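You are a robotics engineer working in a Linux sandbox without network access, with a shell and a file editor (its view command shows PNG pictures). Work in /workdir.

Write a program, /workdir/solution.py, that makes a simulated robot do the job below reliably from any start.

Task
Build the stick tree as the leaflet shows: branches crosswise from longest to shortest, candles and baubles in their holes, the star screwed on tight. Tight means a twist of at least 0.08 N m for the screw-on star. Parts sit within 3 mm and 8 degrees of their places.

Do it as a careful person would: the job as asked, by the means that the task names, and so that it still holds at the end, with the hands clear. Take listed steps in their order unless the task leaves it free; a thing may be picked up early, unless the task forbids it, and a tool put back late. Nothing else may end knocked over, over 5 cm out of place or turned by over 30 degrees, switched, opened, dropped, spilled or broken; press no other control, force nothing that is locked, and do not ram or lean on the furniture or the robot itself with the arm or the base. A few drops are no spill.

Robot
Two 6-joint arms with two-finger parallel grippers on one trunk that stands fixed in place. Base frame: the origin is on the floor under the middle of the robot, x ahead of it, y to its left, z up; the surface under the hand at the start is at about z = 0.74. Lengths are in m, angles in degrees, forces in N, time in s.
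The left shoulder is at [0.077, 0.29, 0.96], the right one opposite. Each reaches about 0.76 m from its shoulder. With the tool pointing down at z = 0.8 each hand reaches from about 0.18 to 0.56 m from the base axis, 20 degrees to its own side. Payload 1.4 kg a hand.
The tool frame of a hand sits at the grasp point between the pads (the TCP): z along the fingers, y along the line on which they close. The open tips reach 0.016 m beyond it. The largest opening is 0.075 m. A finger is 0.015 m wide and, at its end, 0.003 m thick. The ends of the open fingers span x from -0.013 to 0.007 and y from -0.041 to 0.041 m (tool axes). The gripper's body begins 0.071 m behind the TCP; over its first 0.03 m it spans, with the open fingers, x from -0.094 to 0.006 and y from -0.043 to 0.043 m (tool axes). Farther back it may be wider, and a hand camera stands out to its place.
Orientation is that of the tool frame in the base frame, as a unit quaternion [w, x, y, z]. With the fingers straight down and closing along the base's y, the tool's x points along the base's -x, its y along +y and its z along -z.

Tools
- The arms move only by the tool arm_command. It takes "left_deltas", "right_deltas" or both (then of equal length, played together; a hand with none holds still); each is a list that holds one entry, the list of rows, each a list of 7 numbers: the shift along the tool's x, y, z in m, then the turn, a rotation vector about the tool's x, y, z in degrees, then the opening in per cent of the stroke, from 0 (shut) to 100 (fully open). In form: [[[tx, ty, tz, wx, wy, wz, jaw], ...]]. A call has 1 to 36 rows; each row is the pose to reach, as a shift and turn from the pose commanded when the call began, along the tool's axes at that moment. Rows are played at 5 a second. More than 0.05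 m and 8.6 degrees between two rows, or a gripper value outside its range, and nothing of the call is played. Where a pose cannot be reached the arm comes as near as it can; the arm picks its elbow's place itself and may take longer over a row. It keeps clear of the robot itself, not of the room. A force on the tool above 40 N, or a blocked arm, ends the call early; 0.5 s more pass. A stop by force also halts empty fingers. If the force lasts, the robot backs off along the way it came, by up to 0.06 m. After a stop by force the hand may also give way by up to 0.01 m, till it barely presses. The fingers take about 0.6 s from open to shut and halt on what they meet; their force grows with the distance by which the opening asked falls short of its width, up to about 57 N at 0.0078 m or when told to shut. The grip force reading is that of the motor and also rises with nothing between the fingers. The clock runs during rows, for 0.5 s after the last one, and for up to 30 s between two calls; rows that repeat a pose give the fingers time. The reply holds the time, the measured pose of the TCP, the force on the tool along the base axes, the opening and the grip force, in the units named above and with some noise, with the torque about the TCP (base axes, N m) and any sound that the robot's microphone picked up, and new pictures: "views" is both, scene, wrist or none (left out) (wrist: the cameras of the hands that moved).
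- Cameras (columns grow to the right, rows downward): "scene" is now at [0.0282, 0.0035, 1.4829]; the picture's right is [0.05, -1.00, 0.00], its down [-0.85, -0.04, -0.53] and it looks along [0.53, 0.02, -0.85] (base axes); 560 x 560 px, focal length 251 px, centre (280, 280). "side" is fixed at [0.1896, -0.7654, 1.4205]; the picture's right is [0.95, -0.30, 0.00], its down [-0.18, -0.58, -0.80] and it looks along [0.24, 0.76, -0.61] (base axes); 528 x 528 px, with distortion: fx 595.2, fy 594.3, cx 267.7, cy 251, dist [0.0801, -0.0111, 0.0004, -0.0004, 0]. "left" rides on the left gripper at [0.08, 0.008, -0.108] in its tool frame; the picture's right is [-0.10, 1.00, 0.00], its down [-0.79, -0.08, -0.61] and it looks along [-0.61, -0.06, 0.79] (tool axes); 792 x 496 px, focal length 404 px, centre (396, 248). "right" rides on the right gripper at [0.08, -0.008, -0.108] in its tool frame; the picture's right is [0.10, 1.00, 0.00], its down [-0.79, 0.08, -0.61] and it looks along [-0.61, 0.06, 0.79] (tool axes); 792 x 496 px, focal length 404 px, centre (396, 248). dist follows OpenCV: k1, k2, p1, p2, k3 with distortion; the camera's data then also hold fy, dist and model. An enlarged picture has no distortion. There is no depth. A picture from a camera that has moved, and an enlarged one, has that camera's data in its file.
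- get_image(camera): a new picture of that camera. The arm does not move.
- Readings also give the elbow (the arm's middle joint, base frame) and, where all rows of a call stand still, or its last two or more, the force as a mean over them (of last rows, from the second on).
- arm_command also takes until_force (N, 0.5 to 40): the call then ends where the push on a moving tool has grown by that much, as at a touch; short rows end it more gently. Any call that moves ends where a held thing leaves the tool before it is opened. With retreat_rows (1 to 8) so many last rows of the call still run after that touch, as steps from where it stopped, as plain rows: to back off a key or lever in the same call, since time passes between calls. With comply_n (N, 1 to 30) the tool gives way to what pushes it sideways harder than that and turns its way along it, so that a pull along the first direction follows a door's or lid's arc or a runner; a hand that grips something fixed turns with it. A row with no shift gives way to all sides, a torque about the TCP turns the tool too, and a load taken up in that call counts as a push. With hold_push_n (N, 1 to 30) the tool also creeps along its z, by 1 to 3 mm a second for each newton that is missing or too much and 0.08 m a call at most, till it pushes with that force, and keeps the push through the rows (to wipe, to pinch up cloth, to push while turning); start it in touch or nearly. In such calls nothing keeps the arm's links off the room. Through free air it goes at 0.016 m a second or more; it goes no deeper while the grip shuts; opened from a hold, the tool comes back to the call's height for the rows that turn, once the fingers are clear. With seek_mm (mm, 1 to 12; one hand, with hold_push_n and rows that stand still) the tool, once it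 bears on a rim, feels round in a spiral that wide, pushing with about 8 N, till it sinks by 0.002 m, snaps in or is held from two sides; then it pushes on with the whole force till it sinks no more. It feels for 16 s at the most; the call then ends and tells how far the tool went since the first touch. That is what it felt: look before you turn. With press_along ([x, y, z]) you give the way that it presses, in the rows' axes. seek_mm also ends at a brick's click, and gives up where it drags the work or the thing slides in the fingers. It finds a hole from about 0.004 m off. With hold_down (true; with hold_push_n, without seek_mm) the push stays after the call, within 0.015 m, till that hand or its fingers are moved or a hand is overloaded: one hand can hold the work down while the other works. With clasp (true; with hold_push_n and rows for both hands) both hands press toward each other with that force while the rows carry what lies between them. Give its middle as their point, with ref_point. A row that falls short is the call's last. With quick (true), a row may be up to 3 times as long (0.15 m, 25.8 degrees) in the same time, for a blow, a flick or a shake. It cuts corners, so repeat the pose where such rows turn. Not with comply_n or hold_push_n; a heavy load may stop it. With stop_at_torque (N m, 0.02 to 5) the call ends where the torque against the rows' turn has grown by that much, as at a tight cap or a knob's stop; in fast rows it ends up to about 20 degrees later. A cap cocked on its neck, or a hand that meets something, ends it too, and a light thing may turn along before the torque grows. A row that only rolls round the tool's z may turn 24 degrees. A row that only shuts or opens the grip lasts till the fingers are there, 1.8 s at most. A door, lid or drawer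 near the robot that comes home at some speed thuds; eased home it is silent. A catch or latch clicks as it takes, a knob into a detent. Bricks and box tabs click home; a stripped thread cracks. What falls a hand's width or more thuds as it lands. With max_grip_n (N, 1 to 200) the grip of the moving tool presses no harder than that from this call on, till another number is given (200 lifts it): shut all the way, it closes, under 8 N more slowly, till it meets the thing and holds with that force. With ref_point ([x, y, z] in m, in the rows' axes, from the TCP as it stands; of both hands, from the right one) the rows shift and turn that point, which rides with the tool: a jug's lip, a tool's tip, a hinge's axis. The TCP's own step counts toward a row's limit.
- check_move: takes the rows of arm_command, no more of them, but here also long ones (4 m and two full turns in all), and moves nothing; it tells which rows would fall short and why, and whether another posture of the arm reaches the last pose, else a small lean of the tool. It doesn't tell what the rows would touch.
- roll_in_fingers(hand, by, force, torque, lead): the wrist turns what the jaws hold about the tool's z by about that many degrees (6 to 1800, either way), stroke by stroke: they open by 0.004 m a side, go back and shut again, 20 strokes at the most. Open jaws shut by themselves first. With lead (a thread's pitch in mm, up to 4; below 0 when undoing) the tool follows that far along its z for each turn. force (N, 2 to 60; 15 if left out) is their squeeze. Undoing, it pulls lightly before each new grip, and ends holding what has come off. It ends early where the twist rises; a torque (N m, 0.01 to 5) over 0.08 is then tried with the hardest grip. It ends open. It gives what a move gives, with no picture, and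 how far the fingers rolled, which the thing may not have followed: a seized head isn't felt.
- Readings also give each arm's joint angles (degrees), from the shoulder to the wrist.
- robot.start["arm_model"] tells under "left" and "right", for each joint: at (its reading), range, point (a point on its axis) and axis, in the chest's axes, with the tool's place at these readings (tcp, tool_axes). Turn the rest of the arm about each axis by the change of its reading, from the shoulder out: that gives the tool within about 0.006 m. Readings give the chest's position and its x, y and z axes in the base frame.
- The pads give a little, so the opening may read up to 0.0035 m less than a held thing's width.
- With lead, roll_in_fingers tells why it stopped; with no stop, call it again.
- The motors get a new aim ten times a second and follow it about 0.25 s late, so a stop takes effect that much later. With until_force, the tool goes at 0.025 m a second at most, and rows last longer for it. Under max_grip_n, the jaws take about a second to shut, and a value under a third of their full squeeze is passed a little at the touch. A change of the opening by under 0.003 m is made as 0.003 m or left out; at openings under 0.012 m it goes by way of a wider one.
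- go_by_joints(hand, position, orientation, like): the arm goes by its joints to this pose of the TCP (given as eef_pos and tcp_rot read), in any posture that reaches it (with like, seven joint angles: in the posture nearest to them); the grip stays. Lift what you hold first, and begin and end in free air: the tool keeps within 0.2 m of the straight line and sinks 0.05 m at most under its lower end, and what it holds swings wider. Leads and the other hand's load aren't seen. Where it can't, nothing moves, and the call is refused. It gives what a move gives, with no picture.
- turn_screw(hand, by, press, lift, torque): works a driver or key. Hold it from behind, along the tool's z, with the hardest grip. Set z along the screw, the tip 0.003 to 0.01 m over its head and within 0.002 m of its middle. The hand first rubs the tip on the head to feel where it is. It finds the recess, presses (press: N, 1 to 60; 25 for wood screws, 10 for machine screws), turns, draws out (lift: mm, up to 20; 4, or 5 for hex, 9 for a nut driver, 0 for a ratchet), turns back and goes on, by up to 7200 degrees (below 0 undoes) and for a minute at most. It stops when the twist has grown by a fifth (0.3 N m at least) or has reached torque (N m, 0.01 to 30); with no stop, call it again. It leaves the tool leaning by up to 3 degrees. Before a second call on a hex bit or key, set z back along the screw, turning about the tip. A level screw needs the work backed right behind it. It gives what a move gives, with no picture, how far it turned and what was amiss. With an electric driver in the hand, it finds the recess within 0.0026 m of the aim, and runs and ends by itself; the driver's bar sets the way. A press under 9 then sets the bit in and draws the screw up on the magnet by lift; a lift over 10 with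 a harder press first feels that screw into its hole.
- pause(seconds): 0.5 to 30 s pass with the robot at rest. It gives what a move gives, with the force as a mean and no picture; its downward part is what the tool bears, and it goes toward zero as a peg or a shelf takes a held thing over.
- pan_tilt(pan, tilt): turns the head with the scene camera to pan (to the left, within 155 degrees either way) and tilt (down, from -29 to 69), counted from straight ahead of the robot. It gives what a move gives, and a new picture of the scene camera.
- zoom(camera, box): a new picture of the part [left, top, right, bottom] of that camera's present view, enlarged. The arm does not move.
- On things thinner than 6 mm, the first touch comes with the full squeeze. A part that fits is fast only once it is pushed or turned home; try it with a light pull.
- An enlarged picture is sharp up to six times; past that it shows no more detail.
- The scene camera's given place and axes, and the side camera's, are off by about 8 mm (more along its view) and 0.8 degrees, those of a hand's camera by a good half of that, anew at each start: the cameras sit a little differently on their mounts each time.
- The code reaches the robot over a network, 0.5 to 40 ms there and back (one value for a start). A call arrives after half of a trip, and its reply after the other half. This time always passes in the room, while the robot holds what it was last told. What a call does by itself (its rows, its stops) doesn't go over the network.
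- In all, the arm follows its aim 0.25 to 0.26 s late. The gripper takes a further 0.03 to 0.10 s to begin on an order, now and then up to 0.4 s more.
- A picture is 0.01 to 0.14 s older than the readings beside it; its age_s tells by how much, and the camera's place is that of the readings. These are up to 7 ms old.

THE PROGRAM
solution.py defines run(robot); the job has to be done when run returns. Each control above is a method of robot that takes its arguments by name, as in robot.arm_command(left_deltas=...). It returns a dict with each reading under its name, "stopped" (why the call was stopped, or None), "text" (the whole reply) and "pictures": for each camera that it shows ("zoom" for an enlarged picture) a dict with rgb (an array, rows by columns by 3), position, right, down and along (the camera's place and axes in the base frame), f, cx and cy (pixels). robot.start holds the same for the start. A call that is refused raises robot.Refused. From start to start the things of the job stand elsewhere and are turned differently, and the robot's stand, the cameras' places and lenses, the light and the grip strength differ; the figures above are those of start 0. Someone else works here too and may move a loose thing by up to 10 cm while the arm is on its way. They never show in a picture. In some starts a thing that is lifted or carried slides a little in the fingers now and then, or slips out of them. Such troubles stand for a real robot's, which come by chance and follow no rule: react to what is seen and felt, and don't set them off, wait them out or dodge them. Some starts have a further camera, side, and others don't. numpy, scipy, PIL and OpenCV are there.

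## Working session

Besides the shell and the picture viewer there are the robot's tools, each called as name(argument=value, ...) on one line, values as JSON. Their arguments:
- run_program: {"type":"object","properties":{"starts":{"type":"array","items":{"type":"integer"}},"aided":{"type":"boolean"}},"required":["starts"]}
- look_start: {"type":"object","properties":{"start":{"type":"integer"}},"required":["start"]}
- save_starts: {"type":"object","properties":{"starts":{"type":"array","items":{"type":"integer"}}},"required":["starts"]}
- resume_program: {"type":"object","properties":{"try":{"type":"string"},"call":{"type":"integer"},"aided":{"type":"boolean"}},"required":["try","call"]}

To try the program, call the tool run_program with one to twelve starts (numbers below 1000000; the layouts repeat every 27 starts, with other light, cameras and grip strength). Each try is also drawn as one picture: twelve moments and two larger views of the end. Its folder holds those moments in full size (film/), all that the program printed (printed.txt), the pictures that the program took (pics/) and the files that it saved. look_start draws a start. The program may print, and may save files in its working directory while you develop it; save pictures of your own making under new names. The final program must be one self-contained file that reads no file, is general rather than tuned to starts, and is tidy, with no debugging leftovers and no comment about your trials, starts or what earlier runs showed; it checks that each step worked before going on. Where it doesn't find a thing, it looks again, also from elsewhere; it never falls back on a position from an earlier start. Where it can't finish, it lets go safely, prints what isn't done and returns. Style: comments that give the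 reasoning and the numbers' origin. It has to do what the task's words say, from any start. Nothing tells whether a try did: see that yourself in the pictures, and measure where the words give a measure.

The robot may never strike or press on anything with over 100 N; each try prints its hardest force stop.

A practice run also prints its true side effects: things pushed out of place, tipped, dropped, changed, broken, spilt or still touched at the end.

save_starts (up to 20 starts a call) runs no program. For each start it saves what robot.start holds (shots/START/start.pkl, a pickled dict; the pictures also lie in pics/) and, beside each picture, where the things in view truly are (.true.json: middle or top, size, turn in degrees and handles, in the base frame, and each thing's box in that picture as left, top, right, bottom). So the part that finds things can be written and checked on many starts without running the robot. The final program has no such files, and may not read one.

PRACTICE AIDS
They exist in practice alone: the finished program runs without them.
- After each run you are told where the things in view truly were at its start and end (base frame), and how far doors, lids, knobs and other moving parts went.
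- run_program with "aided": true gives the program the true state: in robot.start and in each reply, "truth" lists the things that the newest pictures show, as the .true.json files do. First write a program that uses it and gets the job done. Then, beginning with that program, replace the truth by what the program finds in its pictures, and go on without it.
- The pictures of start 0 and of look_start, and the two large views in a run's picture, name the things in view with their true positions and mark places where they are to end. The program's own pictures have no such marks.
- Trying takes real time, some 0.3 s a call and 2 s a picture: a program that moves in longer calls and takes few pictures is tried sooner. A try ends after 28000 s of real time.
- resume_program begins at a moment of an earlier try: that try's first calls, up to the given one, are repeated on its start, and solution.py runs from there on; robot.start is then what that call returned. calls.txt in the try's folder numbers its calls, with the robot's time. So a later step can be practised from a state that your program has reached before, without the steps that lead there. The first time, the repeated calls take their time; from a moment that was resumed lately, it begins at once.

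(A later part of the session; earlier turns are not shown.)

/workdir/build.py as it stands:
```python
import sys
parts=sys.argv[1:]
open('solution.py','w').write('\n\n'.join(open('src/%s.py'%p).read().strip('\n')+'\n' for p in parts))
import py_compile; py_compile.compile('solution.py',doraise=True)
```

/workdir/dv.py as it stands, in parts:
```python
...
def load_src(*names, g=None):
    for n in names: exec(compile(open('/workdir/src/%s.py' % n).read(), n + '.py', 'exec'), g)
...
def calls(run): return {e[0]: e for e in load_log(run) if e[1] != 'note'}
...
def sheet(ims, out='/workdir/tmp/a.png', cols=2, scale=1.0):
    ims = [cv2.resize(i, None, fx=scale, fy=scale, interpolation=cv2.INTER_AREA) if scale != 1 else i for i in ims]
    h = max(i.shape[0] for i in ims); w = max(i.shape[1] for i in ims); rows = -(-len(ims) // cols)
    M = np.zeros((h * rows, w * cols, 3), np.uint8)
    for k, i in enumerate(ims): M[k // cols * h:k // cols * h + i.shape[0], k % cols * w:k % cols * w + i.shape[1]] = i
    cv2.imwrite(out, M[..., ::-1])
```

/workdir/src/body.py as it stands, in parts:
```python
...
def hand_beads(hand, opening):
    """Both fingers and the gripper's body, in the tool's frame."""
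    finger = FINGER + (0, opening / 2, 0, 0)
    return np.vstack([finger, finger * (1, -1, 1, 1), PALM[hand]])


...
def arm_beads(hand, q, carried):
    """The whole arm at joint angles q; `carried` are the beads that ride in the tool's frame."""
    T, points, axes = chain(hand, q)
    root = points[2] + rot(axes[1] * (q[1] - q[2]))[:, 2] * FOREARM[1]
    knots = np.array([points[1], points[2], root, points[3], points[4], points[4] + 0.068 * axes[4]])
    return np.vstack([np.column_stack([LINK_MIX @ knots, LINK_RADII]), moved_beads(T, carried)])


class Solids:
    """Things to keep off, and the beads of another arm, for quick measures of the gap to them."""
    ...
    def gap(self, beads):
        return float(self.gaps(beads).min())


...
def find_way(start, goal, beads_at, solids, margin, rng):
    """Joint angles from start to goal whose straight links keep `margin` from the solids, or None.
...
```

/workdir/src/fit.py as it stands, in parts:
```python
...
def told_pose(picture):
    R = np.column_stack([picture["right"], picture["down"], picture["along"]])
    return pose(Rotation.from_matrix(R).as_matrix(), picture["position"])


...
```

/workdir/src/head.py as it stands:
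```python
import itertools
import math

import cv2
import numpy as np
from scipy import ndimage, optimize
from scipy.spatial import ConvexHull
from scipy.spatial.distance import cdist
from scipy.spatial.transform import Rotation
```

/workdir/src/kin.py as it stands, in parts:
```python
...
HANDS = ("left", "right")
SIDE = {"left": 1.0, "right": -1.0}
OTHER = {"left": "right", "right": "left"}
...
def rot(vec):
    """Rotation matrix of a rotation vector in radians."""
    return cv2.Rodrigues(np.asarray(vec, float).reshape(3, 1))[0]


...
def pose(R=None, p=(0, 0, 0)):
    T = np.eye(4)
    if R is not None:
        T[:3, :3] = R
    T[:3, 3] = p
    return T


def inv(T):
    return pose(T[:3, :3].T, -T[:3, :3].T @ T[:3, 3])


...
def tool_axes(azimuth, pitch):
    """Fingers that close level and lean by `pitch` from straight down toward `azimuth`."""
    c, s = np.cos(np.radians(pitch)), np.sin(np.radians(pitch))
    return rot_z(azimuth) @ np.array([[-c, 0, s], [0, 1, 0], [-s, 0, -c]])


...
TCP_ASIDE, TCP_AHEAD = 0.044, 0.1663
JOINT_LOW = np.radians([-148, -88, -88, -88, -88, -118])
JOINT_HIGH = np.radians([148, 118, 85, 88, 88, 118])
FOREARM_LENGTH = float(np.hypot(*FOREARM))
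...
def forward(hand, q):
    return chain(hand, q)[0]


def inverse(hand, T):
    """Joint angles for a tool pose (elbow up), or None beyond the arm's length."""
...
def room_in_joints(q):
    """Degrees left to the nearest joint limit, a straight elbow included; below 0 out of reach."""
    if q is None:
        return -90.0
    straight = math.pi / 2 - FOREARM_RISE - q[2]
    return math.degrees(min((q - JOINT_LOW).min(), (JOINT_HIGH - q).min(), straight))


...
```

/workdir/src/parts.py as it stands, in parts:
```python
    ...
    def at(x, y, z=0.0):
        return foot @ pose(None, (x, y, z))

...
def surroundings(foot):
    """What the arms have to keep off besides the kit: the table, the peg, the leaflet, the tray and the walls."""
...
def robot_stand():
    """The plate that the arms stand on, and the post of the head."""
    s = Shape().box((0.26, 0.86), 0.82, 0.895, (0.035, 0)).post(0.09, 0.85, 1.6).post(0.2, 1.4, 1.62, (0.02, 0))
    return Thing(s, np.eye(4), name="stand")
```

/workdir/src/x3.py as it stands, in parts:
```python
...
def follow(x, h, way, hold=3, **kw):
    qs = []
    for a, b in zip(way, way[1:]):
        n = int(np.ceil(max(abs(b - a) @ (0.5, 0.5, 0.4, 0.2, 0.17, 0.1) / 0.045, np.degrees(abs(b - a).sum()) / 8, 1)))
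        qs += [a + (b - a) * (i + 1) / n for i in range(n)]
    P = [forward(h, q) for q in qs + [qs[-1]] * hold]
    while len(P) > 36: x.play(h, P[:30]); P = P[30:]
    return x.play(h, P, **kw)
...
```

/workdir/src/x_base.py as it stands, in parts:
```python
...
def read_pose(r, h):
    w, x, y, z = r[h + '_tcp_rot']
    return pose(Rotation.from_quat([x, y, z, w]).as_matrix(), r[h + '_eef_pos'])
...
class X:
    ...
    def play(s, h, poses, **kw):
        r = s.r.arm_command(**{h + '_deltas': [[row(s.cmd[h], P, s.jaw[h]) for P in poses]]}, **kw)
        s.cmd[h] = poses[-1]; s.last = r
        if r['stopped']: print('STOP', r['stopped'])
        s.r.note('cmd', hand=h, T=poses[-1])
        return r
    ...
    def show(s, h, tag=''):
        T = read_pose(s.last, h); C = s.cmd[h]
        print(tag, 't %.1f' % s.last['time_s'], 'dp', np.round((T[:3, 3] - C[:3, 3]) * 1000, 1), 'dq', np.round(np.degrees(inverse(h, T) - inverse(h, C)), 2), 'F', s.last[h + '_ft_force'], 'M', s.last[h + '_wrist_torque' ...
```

```bash
cd /workdir && python3 -c "
import pickle;d=pickle.load(open('shots/0/start.pkl','rb'));m=d['arm_model'];print({k:type(v) for k,v in m.items()});print(m['left'])"; cat kin0.py t_kin.py
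```

```text
{'left': <class 'dict'>, 'right': <class 'dict'>}
{'at': [29.2, 12.46, 0.0, 88.2, 78.96, 89.33, 28.8], 'range': [[-148.0, 173.0], [-88.0, 118.0], [0.0, 0.0], [2.0, 175.0], [-88.0, 88.0], [2.0, 178.0], [-118.0, 118.0]], 'point': [[0.06, 0.3, -0.0409], [0.0774, 0.2902, 0.0], [0.0774, 0.2902, 0.0], [0.1272, 0.2624, 0.2578], [0.347, 0.1395, 0.2714], [0.382, 0.1201, 0.1977], [0.3475, 0.1389, 0.1621]], 'axis': [[0.0, 0.0, -1.0], [0.4879, 0.8729, 0.0], [0.0, 0.0, 0.0], [0.4879, 0.8729, 0.0], [0.4879, 0.8729, 0.0], [0.8729, -0.4879, 0.0066], [-0.0001, 0.0135, 0.9999]], 'slides': [False, False, False, False, False, False, False], 'tcp': [0.3035, 0.1374, 0.0311], 'tool_axes': [[-1.0, 0.0071, -0.0002], [0.0071, 0.9999, -0.0135], [0.0001, -0.0135, -0.9999]]}
import numpy as np, pickle
from scipy.spatial.transform import Rotation as Ro
np.set_printoptions(precision=4, suppress=True, linewidth=160)
def rot(ax,a): return Ro.from_rotvec(np.array(ax)/np.linalg.norm(ax)*a).as_matrix()
def zero(m,q):
    idx=[0,1,3,4,5,6]
    P=[np.array(m['point'][i]) for i in idx]; A=[np.array(m['axis'][i]) for i in idx]; at=[m['at'][i] for i in idx]
    R=np.eye(3); t=np.zeros(3); out=[]
    for p,a,a0,qq in zip(P,A,at,q):
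        out.append((R@p+t,R@a))
        Rj=rot(a,np.radians(qq-a0)); t=R@(p-Rj@p)+t; R=R@Rj
    return out,R@np.array(m['tcp'])+t,R@np.array(m['tool_axes']).T
for s in (0,1,4,9):
  d=pickle.load(open(f'shots/{s}/start.pkl','rb'))
  for h in ('left','right'):
    o,p,R=zero(d['arm_model'][h],[0,0,90,90,90,0])
    print(s,h,' '.join(str(x[0]) for x in o),p, R.ravel())
    if s==0: print([x[1] for x in o])
for s in range(31):
  d=pickle.load(open(f'shots/{s}/start.pkl','rb'))
  P=d['pictures']
  out=[]
  for h in ('left','right'):
    q=d[h+'_tcp_rot']; R=Ro.from_quat(q[1:]+q[:1]).as_matrix()
    c=P[h]; out.append((R.T@(c['position']-d[h+'_eef_pos']), R.T@c['along'], c['f'], c['rgb'].shape[:2]))
  print(s,d['left_eef_pos'],d['right_eef_pos'],d['head pan, tilt'],P['scene']['position'],P['scene']['f'],P['scene']['rgb'].shape[:2], out[0][0],out[0][1],out[0][2],out[1][0],out[1][2],d['chest position'][2])
exec(open('src/head.py').read()+open('src/kin.py').read())
import pickle
np.set_printoptions(precision=3, suppress=True, linewidth=160)
for s in (0,1,7):
  d=pickle.load(open(f'shots/{s}/start.pkl','rb'))
  for h in HANDS:
    m=d['arm_model'][h]; T=pose(np.array(m['tool_axes']).T,np.array(m['tcp'])+[0,0,0.96])
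    q=inverse(h,T); print(np.degrees(q), m['at'], gap(forward(h,q),T))
rng=np.random.default_rng(0)
for i in range(5):
    q=rng.uniform(-1,1,6); print(q-inverse('left',forward('left',q)))
# azimuth range at the tree top
for foot in ((0.35,0.05),(0.4,0.05),(0.45,0.0),(0.5,-0.05),(0.5,0.0)):
  for h in HANDS:
    out=[]
    for pitch in (0,15,30,45,60,75,90):
        ok=[a for a in range(-180,180,5) if room_in_joints(inverse(h,pose(tool_axes(a,pitch),[*foot,0.99])))>3]
        out.append((pitch,(min(ok),max(ok),len(ok)*5) if ok else None))
    print(foot,h,out)
```

```bash
cd /workdir && sed -i 's/JOINT_LOW = np.radians(\[-148, -88, -88, -88, -88, -118\])/JOINT_LOW = np.radians([-148, -88, -85, -178, -88, -118])/; s/JOINT_HIGH = np.radians(\[148, 118, 85, 88, 88, 118\])/JOINT_HIGH = np.radians([148, 118, 88, -2, 88, 118])/' src/kin.py
cat > t_kin.py <<'E'
exec(open('src/head.py').read()+open('src/kin.py').read())
for z in (1.0,0.87):
 for foot in ((0.35,0.05),(0.45,0.0),(0.45,-0.1),(0.5,-0.05)):
  for h in HANDS:
    out=[]
    for pitch in (0,10,20,30,45,60,75,90):
        ok=[a for a in range(-180,180,5) if room_in_joints(inverse(h,pose(tool_axes(a,pitch),[*foot,z])))>4]
        out.append('%d:%s'%(pitch,(min(ok),max(ok),len(ok)*5) if ok else None))
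    print(z,foot,h[0],' '.join(out))
E
python3 t_kin.py
```

```text
1.0 (0.35, 0.05) l 0:(-160, -160, 5) 10:(-110, 30, 145) 20:(-120, 40, 165) 30:(-120, 40, 165) 45:(-120, 35, 160) 60:(-115, 35, 155) 75:(-110, 30, 145) 90:(-95, 15, 115)
1.0 (0.35, 0.05) r 0:None 10:None 20:(0, 100, 105) 30:(-15, 115, 135) 45:(-20, 120, 145) 60:(-20, 125, 150) 75:(-20, 120, 145) 90:(-10, 110, 125)
1.0 (0.45, 0.0) l 0:None 10:None 20:None 30:(-90, 15, 110) 45:(-105, 30, 140) 60:(-105, 30, 140) 75:(-110, 35, 150) 90:(-100, 25, 130)
1.0 (0.45, 0.0) r 0:None 10:None 20:None 30:(-15, 90, 110) 45:(-30, 105, 140) 60:(-30, 105, 140) 75:(-35, 110, 150) 90:(-25, 100, 130)
1.0 (0.45, -0.1) l 0:None 10:None 20:None 30:None 45:(-90, 0, 95) 60:(-105, 15, 125) 75:(-110, 20, 135) 90:(-110, 20, 135)
1.0 (0.45, -0.1) r 0:None 10:None 20:(-35, 85, 125) 30:(-40, 95, 140) 45:(-45, 100, 150) 60:(-45, 100, 150) 75:(-45, 100, 150) 90:(-30, 85, 120)
1.0 (0.5, -0.05) l 0:None 10:None 20:None 30:None 45:(-85, 5, 95) 60:(-100, 20, 125) 75:(-105, 25, 135) 90:(-105, 25, 135)
1.0 (0.5, -0.05) r 0:None 10:None 20:None 30:(-15, 75, 95) 45:(-35, 95, 135) 60:(-40, 100, 145) 75:(-40, 100, 145) 90:(-35, 90, 130)
0.87 (0.35, 0.05) l 0:(-160, 75, 240) 10:(-155, 70, 230) 20:(-150, 65, 220) 30:(-145, 60, 210) 45:(-135, 50, 190) 60:(-125, 40, 170) 75:(-110, 30, 145) 90:None
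0.87 (0.35, 0.05) r 0:(-65, 165, 235) 10:(-60, 165, 230) 20:(-60, 160, 225) 30:(-50, 150, 205) 45:(-40, 140, 185) 60:(-35, 135, 175) 75:(-25, 125, 155) 90:(-10, 110, 30)
0.87 (0.45, 0.0) l 0:(-155, 80, 95) 10:(-150, 75, 230) 20:(-130, 55, 190) 30:(-125, 50, 180) 45:(-120, 45, 170) 60:(-120, 45, 170) 75:(-115, 40, 160) 90:(-100, 25, 70)
0.87 (0.45, 0.0) r 0:(-80, 155, 95) 10:(-75, 150, 230) 20:(-55, 130, 190) 30:(-50, 125, 180) 45:(-45, 120, 170) 60:(-45, 120, 170) 75:(-40, 115, 160) 90:(-25, 100, 70)
0.87 (0.45, -0.1) l 0:None 10:None 20:None 30:(-100, 10, 115) 45:(-110, 20, 135) 60:(-115, 25, 145) 75:(-115, 25, 145) 90:(-110, 20, 135)
0.87 (0.45, -0.1) r 0:(-90, 145, 240) 10:(-85, 140, 230) 20:(-80, 135, 220) 30:(-75, 130, 210) 45:(-65, 120, 190) 60:(-55, 110, 170) 75:(-45, 100, 150) 90:(-30, 85, 15)
0.87 (0.5, -0.05) l 0:None 10:None 20:None 30:(-90, 10, 105) 45:(-105, 25, 135) 60:(-110, 30, 145) 75:(-110, 30, 145) 90:(-105, 25, 135)
0.87 (0.5, -0.05) r 0:(-85, 145, 50) 10:(-55, 115, 175) 20:(-55, 115, 175) 30:(-55, 115, 175) 45:(-50, 110, 165) 60:(-50, 110, 165) 75:(-45, 105, 155) 90:(-35, 90, 85)
```

```bash
cd /workdir && cat > src/devlog.py <<'E'
import pickle as _pk, time as _tm
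class _Log:
    """Development only: keeps every call and reply."""
    def __init__(s, robot):
        s._r = robot; s.start = robot.start; s.Refused = robot.Refused; s.n = 0
        s.f = open('log.pkl', 'wb'); s._w('start', {}, robot.start)
    def _w(s, name, kw, r, wall=0):
        r = dict(r); P = {}
        for c, p in (r.get('pictures') or {}).items():
            p = dict(p); p['jpg'] = cv2.imencode('.png', p.pop('rgb'), [cv2.IMWRITE_PNG_COMPRESSION, 1])[1].tobytes(); P[c] = p
        r['pictures'] = P; r['wall'] = wall; r['cpu'] = _tm.process_time()
        _pk.dump((s.n, name, kw, r), s.f); s.f.flush()
    def note(s, tag, **kw):
        _pk.dump((s.n, 'note', dict(kw, tag=tag), {}), s.f); s.f.flush()
    def __getattr__(s, name):
        fn = getattr(s._r, name)
        def call(**kw):
            t = _tm.time(); r = fn(**kw); s.n += 1; s._w(name, kw, r, _tm.time() - t); return r
        return call
np.set_printoptions(precision=4, suppress=True, linewidth=170)
E
python3 - <<'E'
s=open('/workdir/src/x3.py').read()
a=s.index('    for h in HANDS:\n        o = OTHER')
s=s[:a]+'''    for h in HANDS:
        o = OTHER[h]; home = inverse(h, x.cmd[h])
        solids = Solids([keep, surroundings(F), robot_stand()], arm_beads(o, inverse(o, x.cmd[o]), hand_beads(o, 0.075)))
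        hb = hand_beads(h, 0.075); at = lambda q: arm_beads(h, q, hb)
        cam = inv(read_pose(robot.start, h)) @ told_pose(robot.start['pictures'][h])
        Q = []
        while len(Q) < N_POSES:
            R = tool_axes(rng.uniform(-150, 150), rng.uniform(-30, 45)); R = R @ rot([rng.normal() * 0.2, 0, 0])
            g = p + (rng.uniform(-0.08, 0.12), rng.uniform(-0.2, 0.2) + 0.08 * SIDE[h], rng.uniform(0, 0.1))
            T = pose(R, g - R @ (cam[:3, 3] + cam[:3, 2] * rng.uniform(0.2, 0.42)))
            q = inverse(h, T)
            if room_in_joints(q) < 6 or solids.gap(at(q)) < 0.035: continue
            Q.append(q)
        while Q:
            now = inverse(h, x.cmd[h]); q = Q.pop(int(np.argmin([abs(q - now).sum() for q in Q])))
            way = find_way(now, q, at, solids, 0.035, rng)
            if way is None: print('no way'); continue
            r = follow(x, h, way, views='wrist')
            if r['stopped'] or 'reach' in r['text']: print('ABORT', r['text'][-300:]); return
        follow(x, h, find_way(inverse(h, x.cmd[h]), home, at, solids, 0.035, rng))
    if FRICTION:
        h = 'left'; q0 = inverse(h, pose(tool_axes(-30, 50), [0.40, 0.1, 0.93])); follow(x, h, [inverse(h, x.cmd[h]), q0])
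        D = np.radians([0.3, 1.3, 1.4, 0.8, 0.6, 0.6])
        for kind in range(4):
            for rep in range(6):
                q = q0 + rng.normal(size=6) * np.radians(0.5)
                if kind == 0: amp = [2.5, -2.5, 2, -2, 1.6, -1.6, 1.3, -1.3, 1, -1, 0, 0]
                if kind == 1: amp = np.repeat([1.8, -1.6, 1.4, -1.2, 1.1, -1.0, 0], 2)
                if kind == 2: amp = [-3, -3, -2, -1, 0, 0.8, 0.8, 0.8, 0]
                if kind == 3: amp = [3, 3, 2, 1, 0, -0.8, -0.8, -0.8, 0]
                x.play(h, [forward(h, q + a * D) for a in amp]); x.show(h, 'kind%d' % kind)
N_POSES = 18; FRICTION = True
'''
open('/workdir/src/x3.py','w').write(s)
E
python3 build.py head kin shapes fit parts body devlog x_base x3
```

```text
(no output)
```

run_program(starts=[9,11,19,23], aided=true)

```text
start 9: the program ran to its end; ended at 232 s after 74 calls; force stops 0; side effects: none; picture: runs/007_start9/film.png
truly, at the start (base frame, m): square trunk rod middle [0.574, 0.025, 0.855], turned -90.0 degrees; tree branch middle [0.427, 0.317, 0.759], turned 87.0 degrees; tree branch middle [0.515, -0.27, 0.759], turned 94.0 degrees; tree branch middle [0.389, -0.312, 0.759], turned -90.0 degrees; tree branch middle [0.509, 0.212, 0.759], turned -90.0 degrees; tree branch middle [0.303, 0.277, 0.759], turned 84.0 degrees; tree branch middle [0.449, -0.312, 0.759], turned -90.0 degrees; tree branch middle [0.306, -0.32, 0.759], turned -161.0 degrees; tree branch middle [0.308, 0.03, 0.759], turned 59.0 degrees; wooden candle middle [0.572, 0.115, 0.783], turned -90.0 degrees; wooden candle middle [0.572, -0.215, 0.783], turned -90.0 degrees; wooden candle middle [0.572, 0.17, 0.783], turned -90.0 degrees; wooden candle middle [0.572,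 -0.27, 0.783], turned -90.0 degrees; wooden bauble middle [0.536, -0.091, 0.764], turned 45.0 degrees; wooden bauble middle [0.65, -0.388, 0.748], turned -104.0 degrees; wooden bauble middle [0.381, 0.255, 0.764], turned -115.0 degrees
truly, at the end (base frame, m): square trunk rod middle [0.574, 0.025, 0.855], turned -90.0 degrees; tree branch middle [0.427, 0.317, 0.759], turned 87.0 degrees; tree branch middle [0.515, -0.27, 0.759], turned 94.0 degrees; tree branch middle [0.389, -0.312, 0.759], turned -90.0 degrees; tree branch middle [0.509, 0.212, 0.759], turned -90.0 degrees; tree branch middle [0.303, 0.277, 0.759], turned 84.0 degrees; tree branch middle [0.449, -0.312, 0.759], turned -90.0 degrees; tree branch middle [0.306, -0.32, 0.759], turned -161.0 degrees; tree branch middle [0.308, 0.03, 0.759], turned 59.0 degrees; wooden candle middle [0.572, 0.115, 0.783], turned -90.0 degrees; wooden candle middle [0.572, -0.215, 0.783], turned -90.0 degrees; wooden candle middle [0.572, 0.17, 0.783], turned -90.0 degrees; wooden candle middle [0.572, -0.27, 0.783], turned -90.0 degrees; wooden bauble middle [0.536, -0.091, 0.764], turned 45.0 degrees; wooden bauble middle [0.65, -0.388, 0.748], turned -104.0 degrees; wooden bauble middle [0.381, 0.255, 0.764], turned -115.0 degrees
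0.01  0.32 -0.16 -0.17  0.03 -0.21] F [0.4, -0.9, 0.2] M [0.03, 0.02, 0.01]
kind0 t 178.0 dp [-2.6  0.1 -2.4] dq [-0.07 -0.05 -0.34  0.16 -0.24  0.07] F [-0.5, 0.0, 0.0] M [-0.02, 0.04, 0.01]
kind0 t 180.9 dp [-2.8  1.9 -5.6] dq [-0.1   0.3  -0.4   0.35  0.36  0.2 ] F [-0.3, 1.3, -1.3] M [0.01, 0.0, 0.03]
kind0 t 183.9 dp [-0.7  0.1 -3.9] dq [-0.06  0.61  0.15  0.34  0.02 -0.12] F [1.2, -1.0, -1.0] M [0.0, 0.05, -0.02]
kind1 t 187.2 dp [-1.7  0.9 -2.7] dq [-0.01  0.03 -0.33  0.08 -0.02 -0.08] F [-1.1, 0.4, -0.1] M [0.01, 0.01, 0.03]
kind1 t 190.6 dp [-1.   0.2 -0.7] dq [-0.05 -0.18 -0.43 -0.35 -0.03 -0.05] F [-0.3, 0.0, -0.6] M [0.0, 0.01, 0.0]
kind1 t 193.9 dp [-3.5  1.4 -3.3] dq [-0.16 -0.24 -0.66  0.13  0.21  0.16] F [-0.1, 1.0, -0.6] M [0.0, 0.02, -0.04]
kind1 t 197.2 dp [-2.   0.4 -3.3] dq [-0.15  0.13 -0.39 -0.05  0.1  -0.1 ] F [-1.5, 0.2, 0.1] M [-0.01, 0.01, 0.04]
kind1 t 200.6 dp [-2.1  0.6 -2.5] dq [-0.13 -0.09 -0.52 -0.17  0.1   0.04] F [-0.1, -0.3, -0.5] M [0.01, 0.05, 0.02]
kind1 t 203.9 dp [-2.7  2.2 -2.3] dq [ 0.07 -0.33 -0.61  0.14  0.01 -0.07] F [-0.1, 0.2, -0.9] M [0.01, -0.01, 0.02]
kind2 t 206.2 dp [-0.5 -1.8  0.7] dq [-0.29 -0.05 -0.03 -0.21  0.09  0.1 ] F [-0.1, -0.3, -0.4] M [-0.01, 0.0, -0.04]
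kind2 t 208.6 dp [ 0.1 -2.6 -0.1] dq [-0.36  0.21 -0.01 -0.47  0.05 -0.16] F [-0.2, -0.1, -0.7] M [0.0, -0.05, 0.0]
kind2 t 210.9 dp [ 0.4 -1.1 -0.5] dq [-0.06  0.18 -0.07 -0.42 -0.15 -0.02] F [0.0, 0.6, -0.6] M [0.0, -0.02, -0.02]
kind2 t 213.2 dp [ 0.6 -1.9  1.8] dq [-0.28  0.08  0.39  0.14  0.17 -0.06] F [-0.4, -0.3, -0.7] M [0.02, -0.03, 0.0]
kind2 t 215.6 dp [ 1.3 -2.8  0.3] dq [-0.22  0.48  0.44 -0.17 -0.06  0.09] F [0.6, -0.7, 0.7] M [0.02, 0.0, -0.01]
kind2 t 217.9 dp [-1.9 -1.5 -3.1] dq [-0.37  0.16 -0.58 -0.67  0.13  0.09] F [-1.0, 1.2, -1.5] M [0.0, -0.01, 0.01]
kind3 t 220.4 dp [-2.   2.2 -3.5] dq [-0.02  0.15 -0.13  0.64  0.42  0.25] F [1.7, 0.2, 0.4] M [0.03, 0.07, 0.01]
kind3 t 222.8 dp [-1.4  2.3 -3. ] dq [ 0.14  0.16 -0.02  0.66  0.16  0.29] F [0.8, -1.2, 0.2] M [0.03, 0.06, 0.01]
kind3 t 225.1 dp [-1.8  3.5 -2.8] dq [ 0.21  0.03 -0.04  0.91  0.25 -0.04] F [0.3, 0.5, 0.7] M [0.06, 0.06, 0.03]
kind3 t 227.4 dp [-2.4  3.  -3.7] dq [ 0.12 -0.05 -0.48  0.32  0.17 -0.01] F [0.6, 0.0, -0.9] M [0.04, 0.04, 0.06]
kind3 t 229.8 dp [-0.3  1.9 -1.1] dq [ 0.25  0.13  0.26  0.74 -0.04  0.14] F [1.0, -1.3, 0.4] M [0.03, 0.06, 0.04]
kind3 t 232.2 dp [-1.  3. -3.] dq [ 0.36  0.12 -0.15  0.48 -0.14  0.06] F [2.0, 0.2, 0.5] M [0.0, 0.06, 0.03]

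start 11: the program ran to its end; ended at 234 s after 72 calls; force stops 0; side effects: none; picture: runs/007_start11/film.png
truly, at the start (base frame, m): square trunk rod middle [0.524, 0.025, 0.855], turned -90.0 degrees; tree branch middle [0.399, 0.212, 0.759], turned -90.0 degrees; tree branch middle [0.489, -0.147, 0.759], turned -6.0 degrees; tree branch middle [0.253, -0.111, 0.759], turned 87.0 degrees; tree branch middle [0.459, 0.212, 0.759], turned -90.0 degrees; tree branch middle [0.324, 0.232, 0.759], turned -64.0 degrees; tree branch middle [0.355, -0.35, 0.759], turned 73.0 degrees; tree branch middle [0.224, -0.348, 0.758], turned 53.0 degrees; tree branch middle [0.255, 0.086, 0.759], turned 150.0 degrees; wooden candle middle [0.522, 0.115, 0.783], turned -90.0 degrees; wooden candle middle [0.522, -0.215, 0.783], turned -90.0 degrees; wooden candle middle [0.522, 0.17, 0.783], turned -90.0 degrees; wooden candle middle [0.522, -0.27, 0.783], turned -90.0 degrees; wooden bauble middle [0.447, 0.347, 0.764], turned -16.0 degrees; wooden bauble middle [0.546, -0.345, 0.764], turned -70.0 degrees; wooden bauble middle [0.509, 0.362, 0.755], turned 81.0 degrees
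truly, at the end (base frame, m): square trunk rod middle [0.524, 0.025, 0.855], turned -90.0 degrees; tree branch middle [0.399, 0.212, 0.759], turned -90.0 degrees; tree branch middle [0.489, -0.147, 0.759], turned -6.0 degrees; tree branch middle [0.253, -0.111, 0.759], turned 87.0 degrees; tree branch middle [0.459, 0.212, 0.759], turned -90.0 degrees; tree branch middle [0.324, 0.232, 0.759], turned -64.0 degrees; tree branch middle [0.355, -0.35, 0.759], turned 73.0 degrees; tree branch middle [0.224, -0.348, 0.758], turned 53.0 degrees; tree branch middle [0.255, 0.086, 0.759], turned 150.0 degrees; wooden candle middle [0.522, 0.115, 0.783], turned -90.0 degrees; wooden candle middle [0.522, -0.215, 0.783], turned -90.0 degrees; wooden candle middle [0.522, 0.17, 0.783], turned -90.0 degrees; wooden candle middle [0.522, -0.27, 0.783], turned -90.0 degrees; wooden bauble middle [0.447, 0.347, 0.764], turned -16.0 degrees; wooden bauble middle [0.546, -0.345, 0.764], turned -70.0 degrees; wooden bauble middle [0.509, 0.362, 0.755], turned 81.0 degrees
.24  0.04  0.16 -0.1 ] F [-0.5, 0.6, 0.1] M [0.01, 0.0, 0.0]
kind0 t 179.7 dp [-1.2  1.8 -2.8] dq [ 0.2   0.12 -0.17  0.33 -0.07  0.25] F [-0.2, 0.7, 0.0] M [0.01, 0.02, 0.0]
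kind0 t 182.7 dp [-1.3  1.2 -3.4] dq [-0.01  0.38  0.14  0.67  0.12 -0.11] F [0.1, 0.4, -0.1] M [0.03, -0.02, 0.01]
kind0 t 185.6 dp [ 1.7  1.4 -1. ] dq [ 0.25  0.27 -0.01 -0.3   0.1  -0.21] F [0.8, 0.8, 0.0] M [0.02, -0.01, 0.03]
kind1 t 189.0 dp [-0.8  1.8 -3.1] dq [ 0.26  0.24 -0.17  0.17 -0.24 -0.08] F [0.0, -0.1, -0.6] M [-0.01, 0.02, 0.02]
kind1 t 192.3 dp [-2.5  1.  -3.6] dq [-0.05 -0.03 -0.72 -0.35 -0.03 -0.01] F [-1.0, 0.0, 0.0] M [-0.02, -0.01, -0.02]
kind1 t 195.7 dp [-1.8  0.9 -2.9] dq [ 0.02  0.05 -0.38  0.02 -0.1  -0.04] F [-0.4, 0.2, -0.6] M [-0.03, 0.04, -0.01]
kind1 t 199.0 dp [-1.2  1.6 -2.9] dq [ 0.08  0.1  -0.25  0.18  0.05 -0.11] F [-0.3, -0.4, -1.2] M [0.02, 0.0, -0.01]
kind1 t 202.3 dp [-1.1  1.3 -3.2] dq [ 0.07  0.18 -0.33 -0.05 -0.02 -0.05] F [-0.3, 0.7, 0.3] M [0.0, 0.01, 0.05]
kind1 t 205.7 dp [-1.7  0.9 -3. ] dq [-0.03  0.05 -0.46 -0.14  0.02 -0.08] F [0.3, -0.5, -1.1] M [0.0, -0.01, -0.01]
kind2 t 208.1 dp [-0.3 -2.3 -0.9] dq [-0.34  0.3   0.11 -0.14  0.05 -0.16] F [-1.8, -0.2, -1.3] M [0.01, -0.07, -0.01]
kind2 t 210.5 dp [-0.5 -1.7 -1. ] dq [-0.2   0.16 -0.14 -0.37 -0.09  0.  ] F [-0.6, -0.5, -0.6] M [0.01, -0.01, -0.01]
kind2 t 212.8 dp [ 0.4 -0.6 -0.2] dq [ 0.07  0.07 -0.13 -0.41 -0.29 -0.14] F [-0.1, -0.2, -1.0] M [-0.04, -0.01, 0.0]
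kind2 t 215.2 dp [-0.2 -1.4 -0.3] dq [-0.11  0.21  0.25  0.2  -0.22 -0.05] F [0.0, 0.9, 0.5] M [0.0, 0.02, -0.03]
kind2 t 217.6 dp [-1.7 -1.  -1.6] dq [-0.21 -0.09 -0.58 -0.61 -0.12 -0.08] F [-0.6, 0.3, -1.7] M [-0.02, -0.04, -0.05]
kind2 t 219.9 dp [-1.  -1.6 -0.5] dq [-0.16 -0.05 -0.27 -0.38 -0.35 -0.32] F [-1.7, 1.0, 0.3] M [-0.04, -0.03, -0.03]
kind3 t 222.3 dp [-1.2  2.8 -3.3] dq [ 0.13  0.16 -0.14  0.49  0.32 -0.01] F [-0.5, 0.3, -0.7] M [-0.01, 0.05, 0.02]
kind3 t 224.6 dp [-1.3  2.7 -2.3] dq [ 0.2   0.03 -0.04  0.67  0.06 -0.19] F [0.0, 0.0, -0.3] M [0.02, -0.03, 0.03]
kind3 t 227.0 dp [-1.3  3.2 -2.8] dq [ 0.35 -0.01 -0.26  0.42 -0.09  0.1 ] F [0.0, 0.8, -0.1] M [-0.02, 0.03, -0.02]
kind3 t 229.5 dp [-0.6  3.2 -2.7] dq [ 0.31  0.15  0.    0.63  0.07 -0.13] F [0.6, -0.2, 0.2] M [0.0, 0.0, 0.02]
kind3 t 231.9 dp [-1.1  2.4 -2.7] dq [0.13 0.17 0.01 0.62 0.22 0.07] F [0.7, -0.9, 0.0] M [0.0, 0.04, 0.03]
kind3 t 234.2 dp [-1.7  2.  -3.1] dq [ 0.07  0.05 -0.34  0.19  0.22  0.32] F [-0.4, -0.4, -0.8] M [0.0, 0.02, 0.0]

start 19: the program ran to its end; ended at 225 s after 72 calls; force stops 0; side effects: none; picture: runs/007_start19/film.png
truly, at the start (base frame, m): square trunk rod middle [0.624, 0.075, 0.855], turned -90.0 degrees; tree branch middle [0.499, 0.262, 0.759], turned -90.0 degrees; tree branch middle [0.559, -0.262, 0.759], turned -90.0 degrees; tree branch middle [0.32, -0.199, 0.756], turned 93.0 degrees; tree branch middle [0.559, 0.262, 0.759], turned -90.0 degrees; tree branch middle [0.314, 0.208, 0.756], turned -101.0 degrees; tree branch middle [0.457, -0.286, 0.759], turned -97.0 degrees; tree branch middle [0.379, -0.262, 0.759], turned -90.0 degrees; tree branch middle [0.401, 0.33, 0.759], turned 31.0 degrees; wooden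 candle middle [0.622, 0.165, 0.783], turned -90.0 degrees; wooden candle middle [0.622, -0.165, 0.783], turned -90.0 degrees; wooden candle middle [0.622, 0.22, 0.783], turned -90.0 degrees; wooden candle middle [0.622, -0.22, 0.783], turned -90.0 degrees; wooden bauble middle [0.617, 0.03, 0.764], turned 42.0 degrees; wooden bauble middle [0.52, -0.105, 0.764], turned 101.0 degrees; wooden bauble middle [0.395, 0.255, 0.764], turned -69.0 degrees
truly, at the end (base frame, m): square trunk rod middle [0.624, 0.075, 0.855], turned -90.0 degrees; tree branch middle [0.499, 0.262, 0.759], turned -90.0 degrees; tree branch middle [0.559, -0.262, 0.759], turned -90.0 degrees; tree branch middle [0.32, -0.199, 0.756], turned 93.0 degrees; tree branch middle [0.559, 0.262, 0.759], turned -90.0 degrees; tree branch middle [0.314, 0.208, 0.756], turned -101.0 degrees; tree branch middle [0.457, -0.286, 0.759], turned -97.0 degrees; tree branch middle [0.379, -0.262, 0.759], turned -90.0 degrees; tree branch middle [0.401, 0.33, 0.759], turned 31.0 degrees; wooden candle middle [0.622, 0.165, 0.783], turned -90.0 degrees; wooden candle middle [0.622, -0.165, 0.783], turned -90.0 degrees; wooden candle middle [0.622, 0.22, 0.783], turned -90.0 degrees; wooden candle middle [0.622, -0.22, 0.783], turned -90.0 degrees; wooden bauble middle [0.617, 0.03, 0.764], turned 42.0 degrees; wooden bauble middle [0.52, -0.105, 0.764], turned 101.0 degrees; wooden bauble middle [0.395, 0.255, 0.764], turned -69.0 degrees
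.43 -0.   -0.11] F [0.2, 0.7, -0.9] M [0.0, 0.0, -0.01]
kind0 t 171.1 dp [-2.6 -2.4 -2.2] dq [-0.22  0.09 -0.31 -0.16 -0.57  0.32] F [-0.7, -0.1, -0.4] M [-0.04, 0.01, 0.02]
kind0 t 174.0 dp [-1.9 -0.5 -3.2] dq [-0.1   0.27 -0.13  0.18 -0.25 -0.01] F [-0.5, -0.7, -0.6] M [0.0, -0.01, -0.01]
kind0 t 176.9 dp [ 0.6  1.5 -2. ] dq [ 0.2   0.17 -0.27 -0.37 -0.03 -0.37] F [-0.2, -0.1, -0.2] M [0.01, 0.0, 0.03]
kind1 t 180.2 dp [-1.   2.1 -2.6] dq [ 0.17  0.01 -0.4  -0.02  0.02 -0.07] F [-0.1, -0.6, 1.1] M [0.07, 0.0, 0.0]
kind1 t 183.5 dp [-1.3  0.6 -3.4] dq [-0.03  0.28 -0.25 -0.01  0.03  0.14] F [-0.3, 0.3, 0.2] M [0.01, -0.04, 0.02]
kind1 t 186.8 dp [-1.9  1.9 -2.7] dq [ 0.11 -0.14 -0.54 -0.02 -0.08 -0.11] F [0.4, 0.2, 1.0] M [0.02, 0.02, 0.06]
kind1 t 190.2 dp [-1.8  1.5 -3.8] dq [ 0.08  0.06 -0.58 -0.18 -0.09 -0.03] F [-1.4, 1.0, 0.7] M [-0.01, 0.01, 0.01]
kind1 t 193.5 dp [-0.7  0.7 -1.9] dq [ 0.01  0.12 -0.15  0.03  0.04 -0.1 ] F [-0.5, 0.0, -0.5] M [-0.02, -0.01, 0.04]
kind1 t 196.8 dp [-1.9  1.5 -3.4] dq [ 0.06 -0.06 -0.7  -0.34 -0.01 -0.01] F [-1.4, 1.7, -0.3] M [-0.02, -0.04, 0.0]
kind2 t 199.1 dp [-1.1 -1.6 -1.4] dq [-0.2   0.11 -0.23 -0.31 -0.19 -0.08] F [-0.3, 0.0, -0.4] M [0.01, -0.04, -0.06]
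kind2 t 201.5 dp [-0.5 -2.  -0.3] dq [-0.2   0.19  0.16  0.04 -0.2  -0.03] F [-0.3, 0.3, 0.2] M [-0.01, -0.01, -0.02]
kind2 t 203.8 dp [-0.5 -1.9 -0.9] dq [-0.14  0.24  0.05 -0.13 -0.39 -0.24] F [0.4, -0.3, -0.1] M [-0.06, -0.02, -0.03]
kind2 t 206.1 dp [-0.3 -2.1 -0.8] dq [-0.23  0.29  0.1  -0.13 -0.21 -0.22] F [0.2, 0.3, -1.0] M [-0.02, 0.03, -0.01]
kind2 t 208.4 dp [-1.4 -1.7 -1.1] dq [-0.27  0.04 -0.23 -0.25 -0.14 -0.14] F [-1.3, -0.4, 0.4] M [0.01, -0.02, -0.03]
kind2 t 210.7 dp [-1.  -1.2 -1.4] dq [-0.17  0.01 -0.5  -0.72 -0.22 -0.27] F [-0.3, -0.6, -0.4] M [-0.02, 0.01, -0.04]
kind3 t 213.0 dp [-1.9  2.8 -2.8] dq [ 0.12 -0.13 -0.45  0.24  0.23  0.05] F [1.0, 0.2, -0.6] M [0.01, 0.01, 0.02]
kind3 t 215.4 dp [-1.6  2.4 -2.9] dq [ 0.05 -0.   -0.33  0.26  0.34  0.12] F [-1.0, 1.0, -0.4] M [0.03, 0.01, 0.02]
kind3 t 217.9 dp [-0.5  1.9 -2.3] dq [0.13 0.2  0.04 0.46 0.21 0.16] F [0.3, -0.1, -0.2] M [0.06, 0.06, 0.04]
kind3 t 220.2 dp [-0.8  2.  -2.6] dq [ 0.17  0.15 -0.07  0.41  0.09  0.21] F [0.3, -0.2, 0.6] M [0.05, 0.04, 0.02]
kind3 t 222.5 dp [-0.7  2.1 -3.2] dq [ 0.06  0.26 -0.08  0.34  0.37  0.12] F [-0.1, 0.3, 0.1] M [0.04, 0.0, 0.04]
kind3 t 224.8 dp [-0.6  2.  -3.5] dq [-0.03  0.34 -0.08  0.26  0.58  0.13] F [0.3, -0.1, -1.2] M [-0.03, -0.01, 0.02]

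start 23: the program ran to its end; ended at 234 s after 73 calls; force stops 0; side effects: none; picture: runs/007_start23/film.png
truly, at the start (base frame, m): square trunk rod middle [0.474, 0.125, 0.855], turned -90.0 degrees; tree branch middle [0.349, 0.312, 0.759], turned -90.0 degrees; tree branch middle [0.409, -0.212, 0.759], turned -90.0 degrees; tree branch middle [0.24, 0.026, 0.759], turned -91.0 degrees; tree branch middle [0.409, 0.312, 0.759], turned -90.0 degrees; tree branch middle [0.236, 0.24, 0.759], turned -1.0 degrees; tree branch middle [0.349, -0.212, 0.759], turned -90.0 degrees; tree branch middle [0.214, -0.244, 0.759], turned 95.0 degrees; tree branch middle [0.272, 0.374, 0.759], turned -154.0 degrees; wooden candle middle [0.472, 0.215, 0.783], turned -90.0 degrees; wooden candle middle [0.472, -0.115, 0.783], turned -90.0 degrees; wooden candle middle [0.472, 0.27, 0.783], turned -90.0 degrees; wooden candle middle [0.472, -0.17, 0.783], turned -90.0 degrees; wooden bauble middle [0.36, 0.156, 0.764], turned -77.0 degrees; wooden bauble middle [0.438, 0.43, 0.764], turned -167.0 degrees; wooden bauble middle [0.353, -0.324, 0.764], turned -162.0 degrees
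truly, at the end (base frame, m): square trunk rod middle [0.474, 0.125, 0.855], turned -90.0 degrees; tree branch middle [0.349, 0.312, 0.759], turned -90.0 degrees; tree branch middle [0.409, -0.212, 0.759], turned -90.0 degrees; tree branch middle [0.24, 0.026, 0.759], turned -91.0 degrees; tree branch middle [0.409, 0.312, 0.759], turned -90.0 degrees; tree branch middle [0.236, 0.24, 0.759], turned -1.0 degrees; tree branch middle [0.349, -0.212, 0.759], turned -90.0 degrees; tree branch middle [0.214, -0.244, 0.759], turned 95.0 degrees; tree branch middle [0.272, 0.374, 0.759], turned -154.0 degrees; wooden candle middle [0.472, 0.215, 0.783], turned -90.0 degrees; wooden candle middle [0.472, -0.115, 0.783], turned -90.0 degrees; wooden candle middle [0.472, 0.27, 0.783], turned -90.0 degrees; wooden candle middle [0.472, -0.17, 0.783], turned -90.0 degrees; wooden bauble middle [0.36, 0.156, 0.764], turned -77.0 degrees; wooden bauble middle [0.438, 0.43, 0.764], turned -167.0 degrees; wooden bauble middle [0.353, -0.324, 0.764], turned -162.0 degrees
  0.25 -0.45 -0.52  0.09 -0.32] F [-1.8, 1.0, -0.7] M [0.01, -0.06, 0.02]
kind0 t 180.8 dp [ 1.4  0.2 -1.2] dq [ 0.24  0.45  0.21 -0.09 -0.29 -0.11] F [0.7, -2.1, -0.1] M [-0.01, -0.01, 0.02]
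kind0 t 183.7 dp [-1.   3.3 -4.4] dq [ 0.24  0.26 -0.27  0.33  0.16 -0.28] F [-0.6, -0.8, 0.2] M [0.07, 0.02, 0.0]
kind0 t 186.6 dp [-3.6  0.1 -4.2] dq [-0.17  0.01 -0.61 -0.01 -0.21  0.03] F [-0.1, -0.2, -1.5] M [-0.01, -0.03, 0.0]
kind1 t 190.0 dp [-1.4  1.7 -3.5] dq [ 0.05  0.21 -0.27  0.15  0.12 -0.  ] F [0.5, 0.5, 0.3] M [0.01, 0.04, 0.01]
kind1 t 193.3 dp [-1.7  2.1 -2.4] dq [ 0.12 -0.05 -0.3   0.31  0.02 -0.1 ] F [-0.3, 0.0, 1.0] M [0.04, 0.05, 0.02]
kind1 t 196.6 dp [-0.7  0.8 -3.9] dq [ 0.07  0.52  0.02  0.25 -0.04 -0.03] F [1.1, -0.8, 0.0] M [0.05, 0.04, 0.02]
kind1 t 199.9 dp [-0.9  1.  -2.7] dq [ 0.13  0.17 -0.27 -0.08 -0.21 -0.16] F [0.0, -1.0, 0.1] M [-0.01, 0.0, 0.04]
kind1 t 203.2 dp [-1.5  1.7 -1.8] dq [ 0.12 -0.13 -0.31  0.2  -0.03 -0.04] F [0.6, -0.3, -0.4] M [0.01, 0.01, 0.02]
kind1 t 206.6 dp [-0.7  1.4 -3.2] dq [ 0.11  0.22 -0.34 -0.17  0.01 -0.04] F [-0.4, 0.1, -0.9] M [-0.02, 0.02, -0.02]
kind2 t 208.9 dp [ 0.1 -1.7 -1.5] dq [-0.11  0.3  -0.17 -0.6  -0.22 -0.02] F [0.0, 0.3, 0.2] M [-0.01, -0.03, 0.0]
kind2 t 211.2 dp [-0.4 -1.4 -0.9] dq [-0.15  0.14 -0.12 -0.31 -0.11  0.06] F [0.5, -0.4, 0.1] M [0.01, -0.01, 0.0]
kind2 t 213.6 dp [-0.4 -1.5 -1.8] dq [-0.15  0.25 -0.24 -0.55 -0.12  0.04] F [0.1, -0.4, 0.2] M [-0.02, 0.0, 0.01]
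kind2 t 215.9 dp [ 0.5 -1.6 -0.6] dq [-0.16  0.21 -0.16 -0.65 -0.03 -0.07] F [-0.1, 0.9, -1.3] M [-0.03, -0.04, 0.0]
kind2 t 218.2 dp [ 0.6 -2.1 -0.6] dq [-0.24  0.35  0.07 -0.42  0.03 -0.2 ] F [-0.3, 0.3, 0.2] M [-0.04, -0.04, 0.03]
kind2 t 220.5 dp [ 0.1 -1.9 -1.1] dq [-0.24  0.26 -0.17 -0.62  0.04 -0.04] F [0.0, 0.1, -1.0] M [0.01, -0.03, 0.04]
kind3 t 222.8 dp [-0.9  3.2 -2.5] dq [ 0.43  0.04 -0.15  0.49 -0.27 -0.22] F [-0.2, 0.0, 0.3] M [0.01, 0.0, 0.0]
kind3 t 225.2 dp [-0.   2.2 -1.3] dq [0.25 0.17 0.26 0.72 0.07 0.02] F [1.3, -1.2, 0.7] M [0.03, 0.04, 0.03]
kind3 t 227.5 dp [-1.2  3.  -4. ] dq [ 0.16  0.23 -0.25  0.34  0.28 -0.07] F [0.7, 0.5, -1.4] M [-0.02, 0.02, 0.0]
kind3 t 229.8 dp [-1.9  2.7 -3.2] dq [ 0.2   0.02 -0.3   0.41  0.02  0.06] F [0.4, 0.2, 0.6] M [0.02, 0.06, 0.03]
kind3 t 232.2 dp [-1.1  2.9 -2.9] dq [ 0.23  0.08 -0.21  0.38  0.13  0.03] F [-0.8, 0.5, -0.1] M [-0.01, -0.01, 0.01]
kind3 t 234.5 dp [-1.7  2.9 -3.5] dq [ 0.12 -0.01 -0.43  0.24  0.34  0.2 ] F [-0.7, 0.5, -1.0] M [-0.01, -0.03, 0.04]
```

```bash
cd /workdir; cat > tm.py <<'E'
from dv import *
for d in sorted(glob.glob('runs/%s*'%sys.argv[1])):
    C=list(calls(d).values()); A=[];B=[];t0=0
    for e in C[1:]:
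        r=e[3]; rows=max([len(v[0]) for k,v in e[2].items() if k.endswith('deltas')]+[0])
        A.append([1,rows,len(r['pictures'])]); B.append(r['wall'])
    A=np.array(A); print(d,'calls,rows,pics',A.sum(0),'wall',round(sum(B)),'cpu',round(C[-1][3]['cpu']),np.linalg.lstsq(A,np.array(B),rcond=None)[0].round(2))
E
python3 tm.py 007
```

```text
runs/007_start11 calls,rows,pics [ 72 963  41] wall 211 cpu 4 [0.52 0.15 0.71]
runs/007_start19 calls,rows,pics [ 72 927  40] wall 202 cpu 3 [0.38 0.16 0.77]
runs/007_start23 calls,rows,pics [ 73 973  41] wall 213 cpu 3 [0.49 0.15 0.84]
runs/007_start9 calls,rows,pics [ 74 955  41] wall 209 cpu 3 [0.39 0.16 0.73]
```

```bash
cd /workdir
cat > t11.py <<'E'
from dv import *
load_src('head','kin','shapes','fit','parts','body','x_base',g=globals())
def tiles(d):
    C=calls(d); s=[e for e in C.values() if e[1]=='get_image'][0][3]['pictures']['scene']
    return s,[(e[2]['box'],e[3]['pictures']['zoom']) for e in C.values() if e[1]=='zoom']
ims=[]
for d in ('runs/007_start11','runs/007_start9','runs/006_start1'):
    s,Z=tiles(d)
    print(s['f'],s['cx'],s['cy'],s['position'],[(b,z['f'],z['cx'],z['cy'],z['rgb'].shape,z['position']) for b,z in Z][:2])
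    x0=Z[0][0][0]; W=int((Z[-1][0][2]-x0)*3.5)+1; M=np.zeros((560,W,3),np.uint8)
    for b,z in Z: o=int((b[0]-x0)*3.5); M[:,o:o+560]=z['rgb']
    ims.append(M[60:500])
sheet(ims,cols=1)
E
python3 t11.py
```

```text
225.8 280.0 280.0 [ 0.0285 -0.      1.4831] [([131, 231, 291, 391], 790.3, 521.5, 171.5, (560, 560, 3), array([ 0.0285, -0.    ,  1.4831])), ([215, 231, 375, 391], 790.3, 227.5, 171.5, (560, 560, 3), array([ 0.0285, -0.    ,  1.4831]))]
288.6 280.0 280.0 [0.0284 0.0001 1.483 ] [([94, 227, 254, 387], 1010.0, 651.0, 185.5, (560, 560, 3), array([0.0284, 0.0001, 1.483 ])), ([218, 227, 378, 387], 1010.0, 217.0, 185.5, (560, 560, 3), array([0.0284, 0.0001, 1.483 ]))]
218.9 280.0 280.0 [0.0284 0.0002 1.483 ] [([124, 217, 284, 377], 766.0, 546.0, 220.5, (560, 560, 3), array([0.0284, 0.0001, 1.483 ])), ([271, 217, 431, 377], 766.0, 31.5, 220.5, (560, 560, 3), array([0.0284, 0.0001, 1.483 ]))]
```

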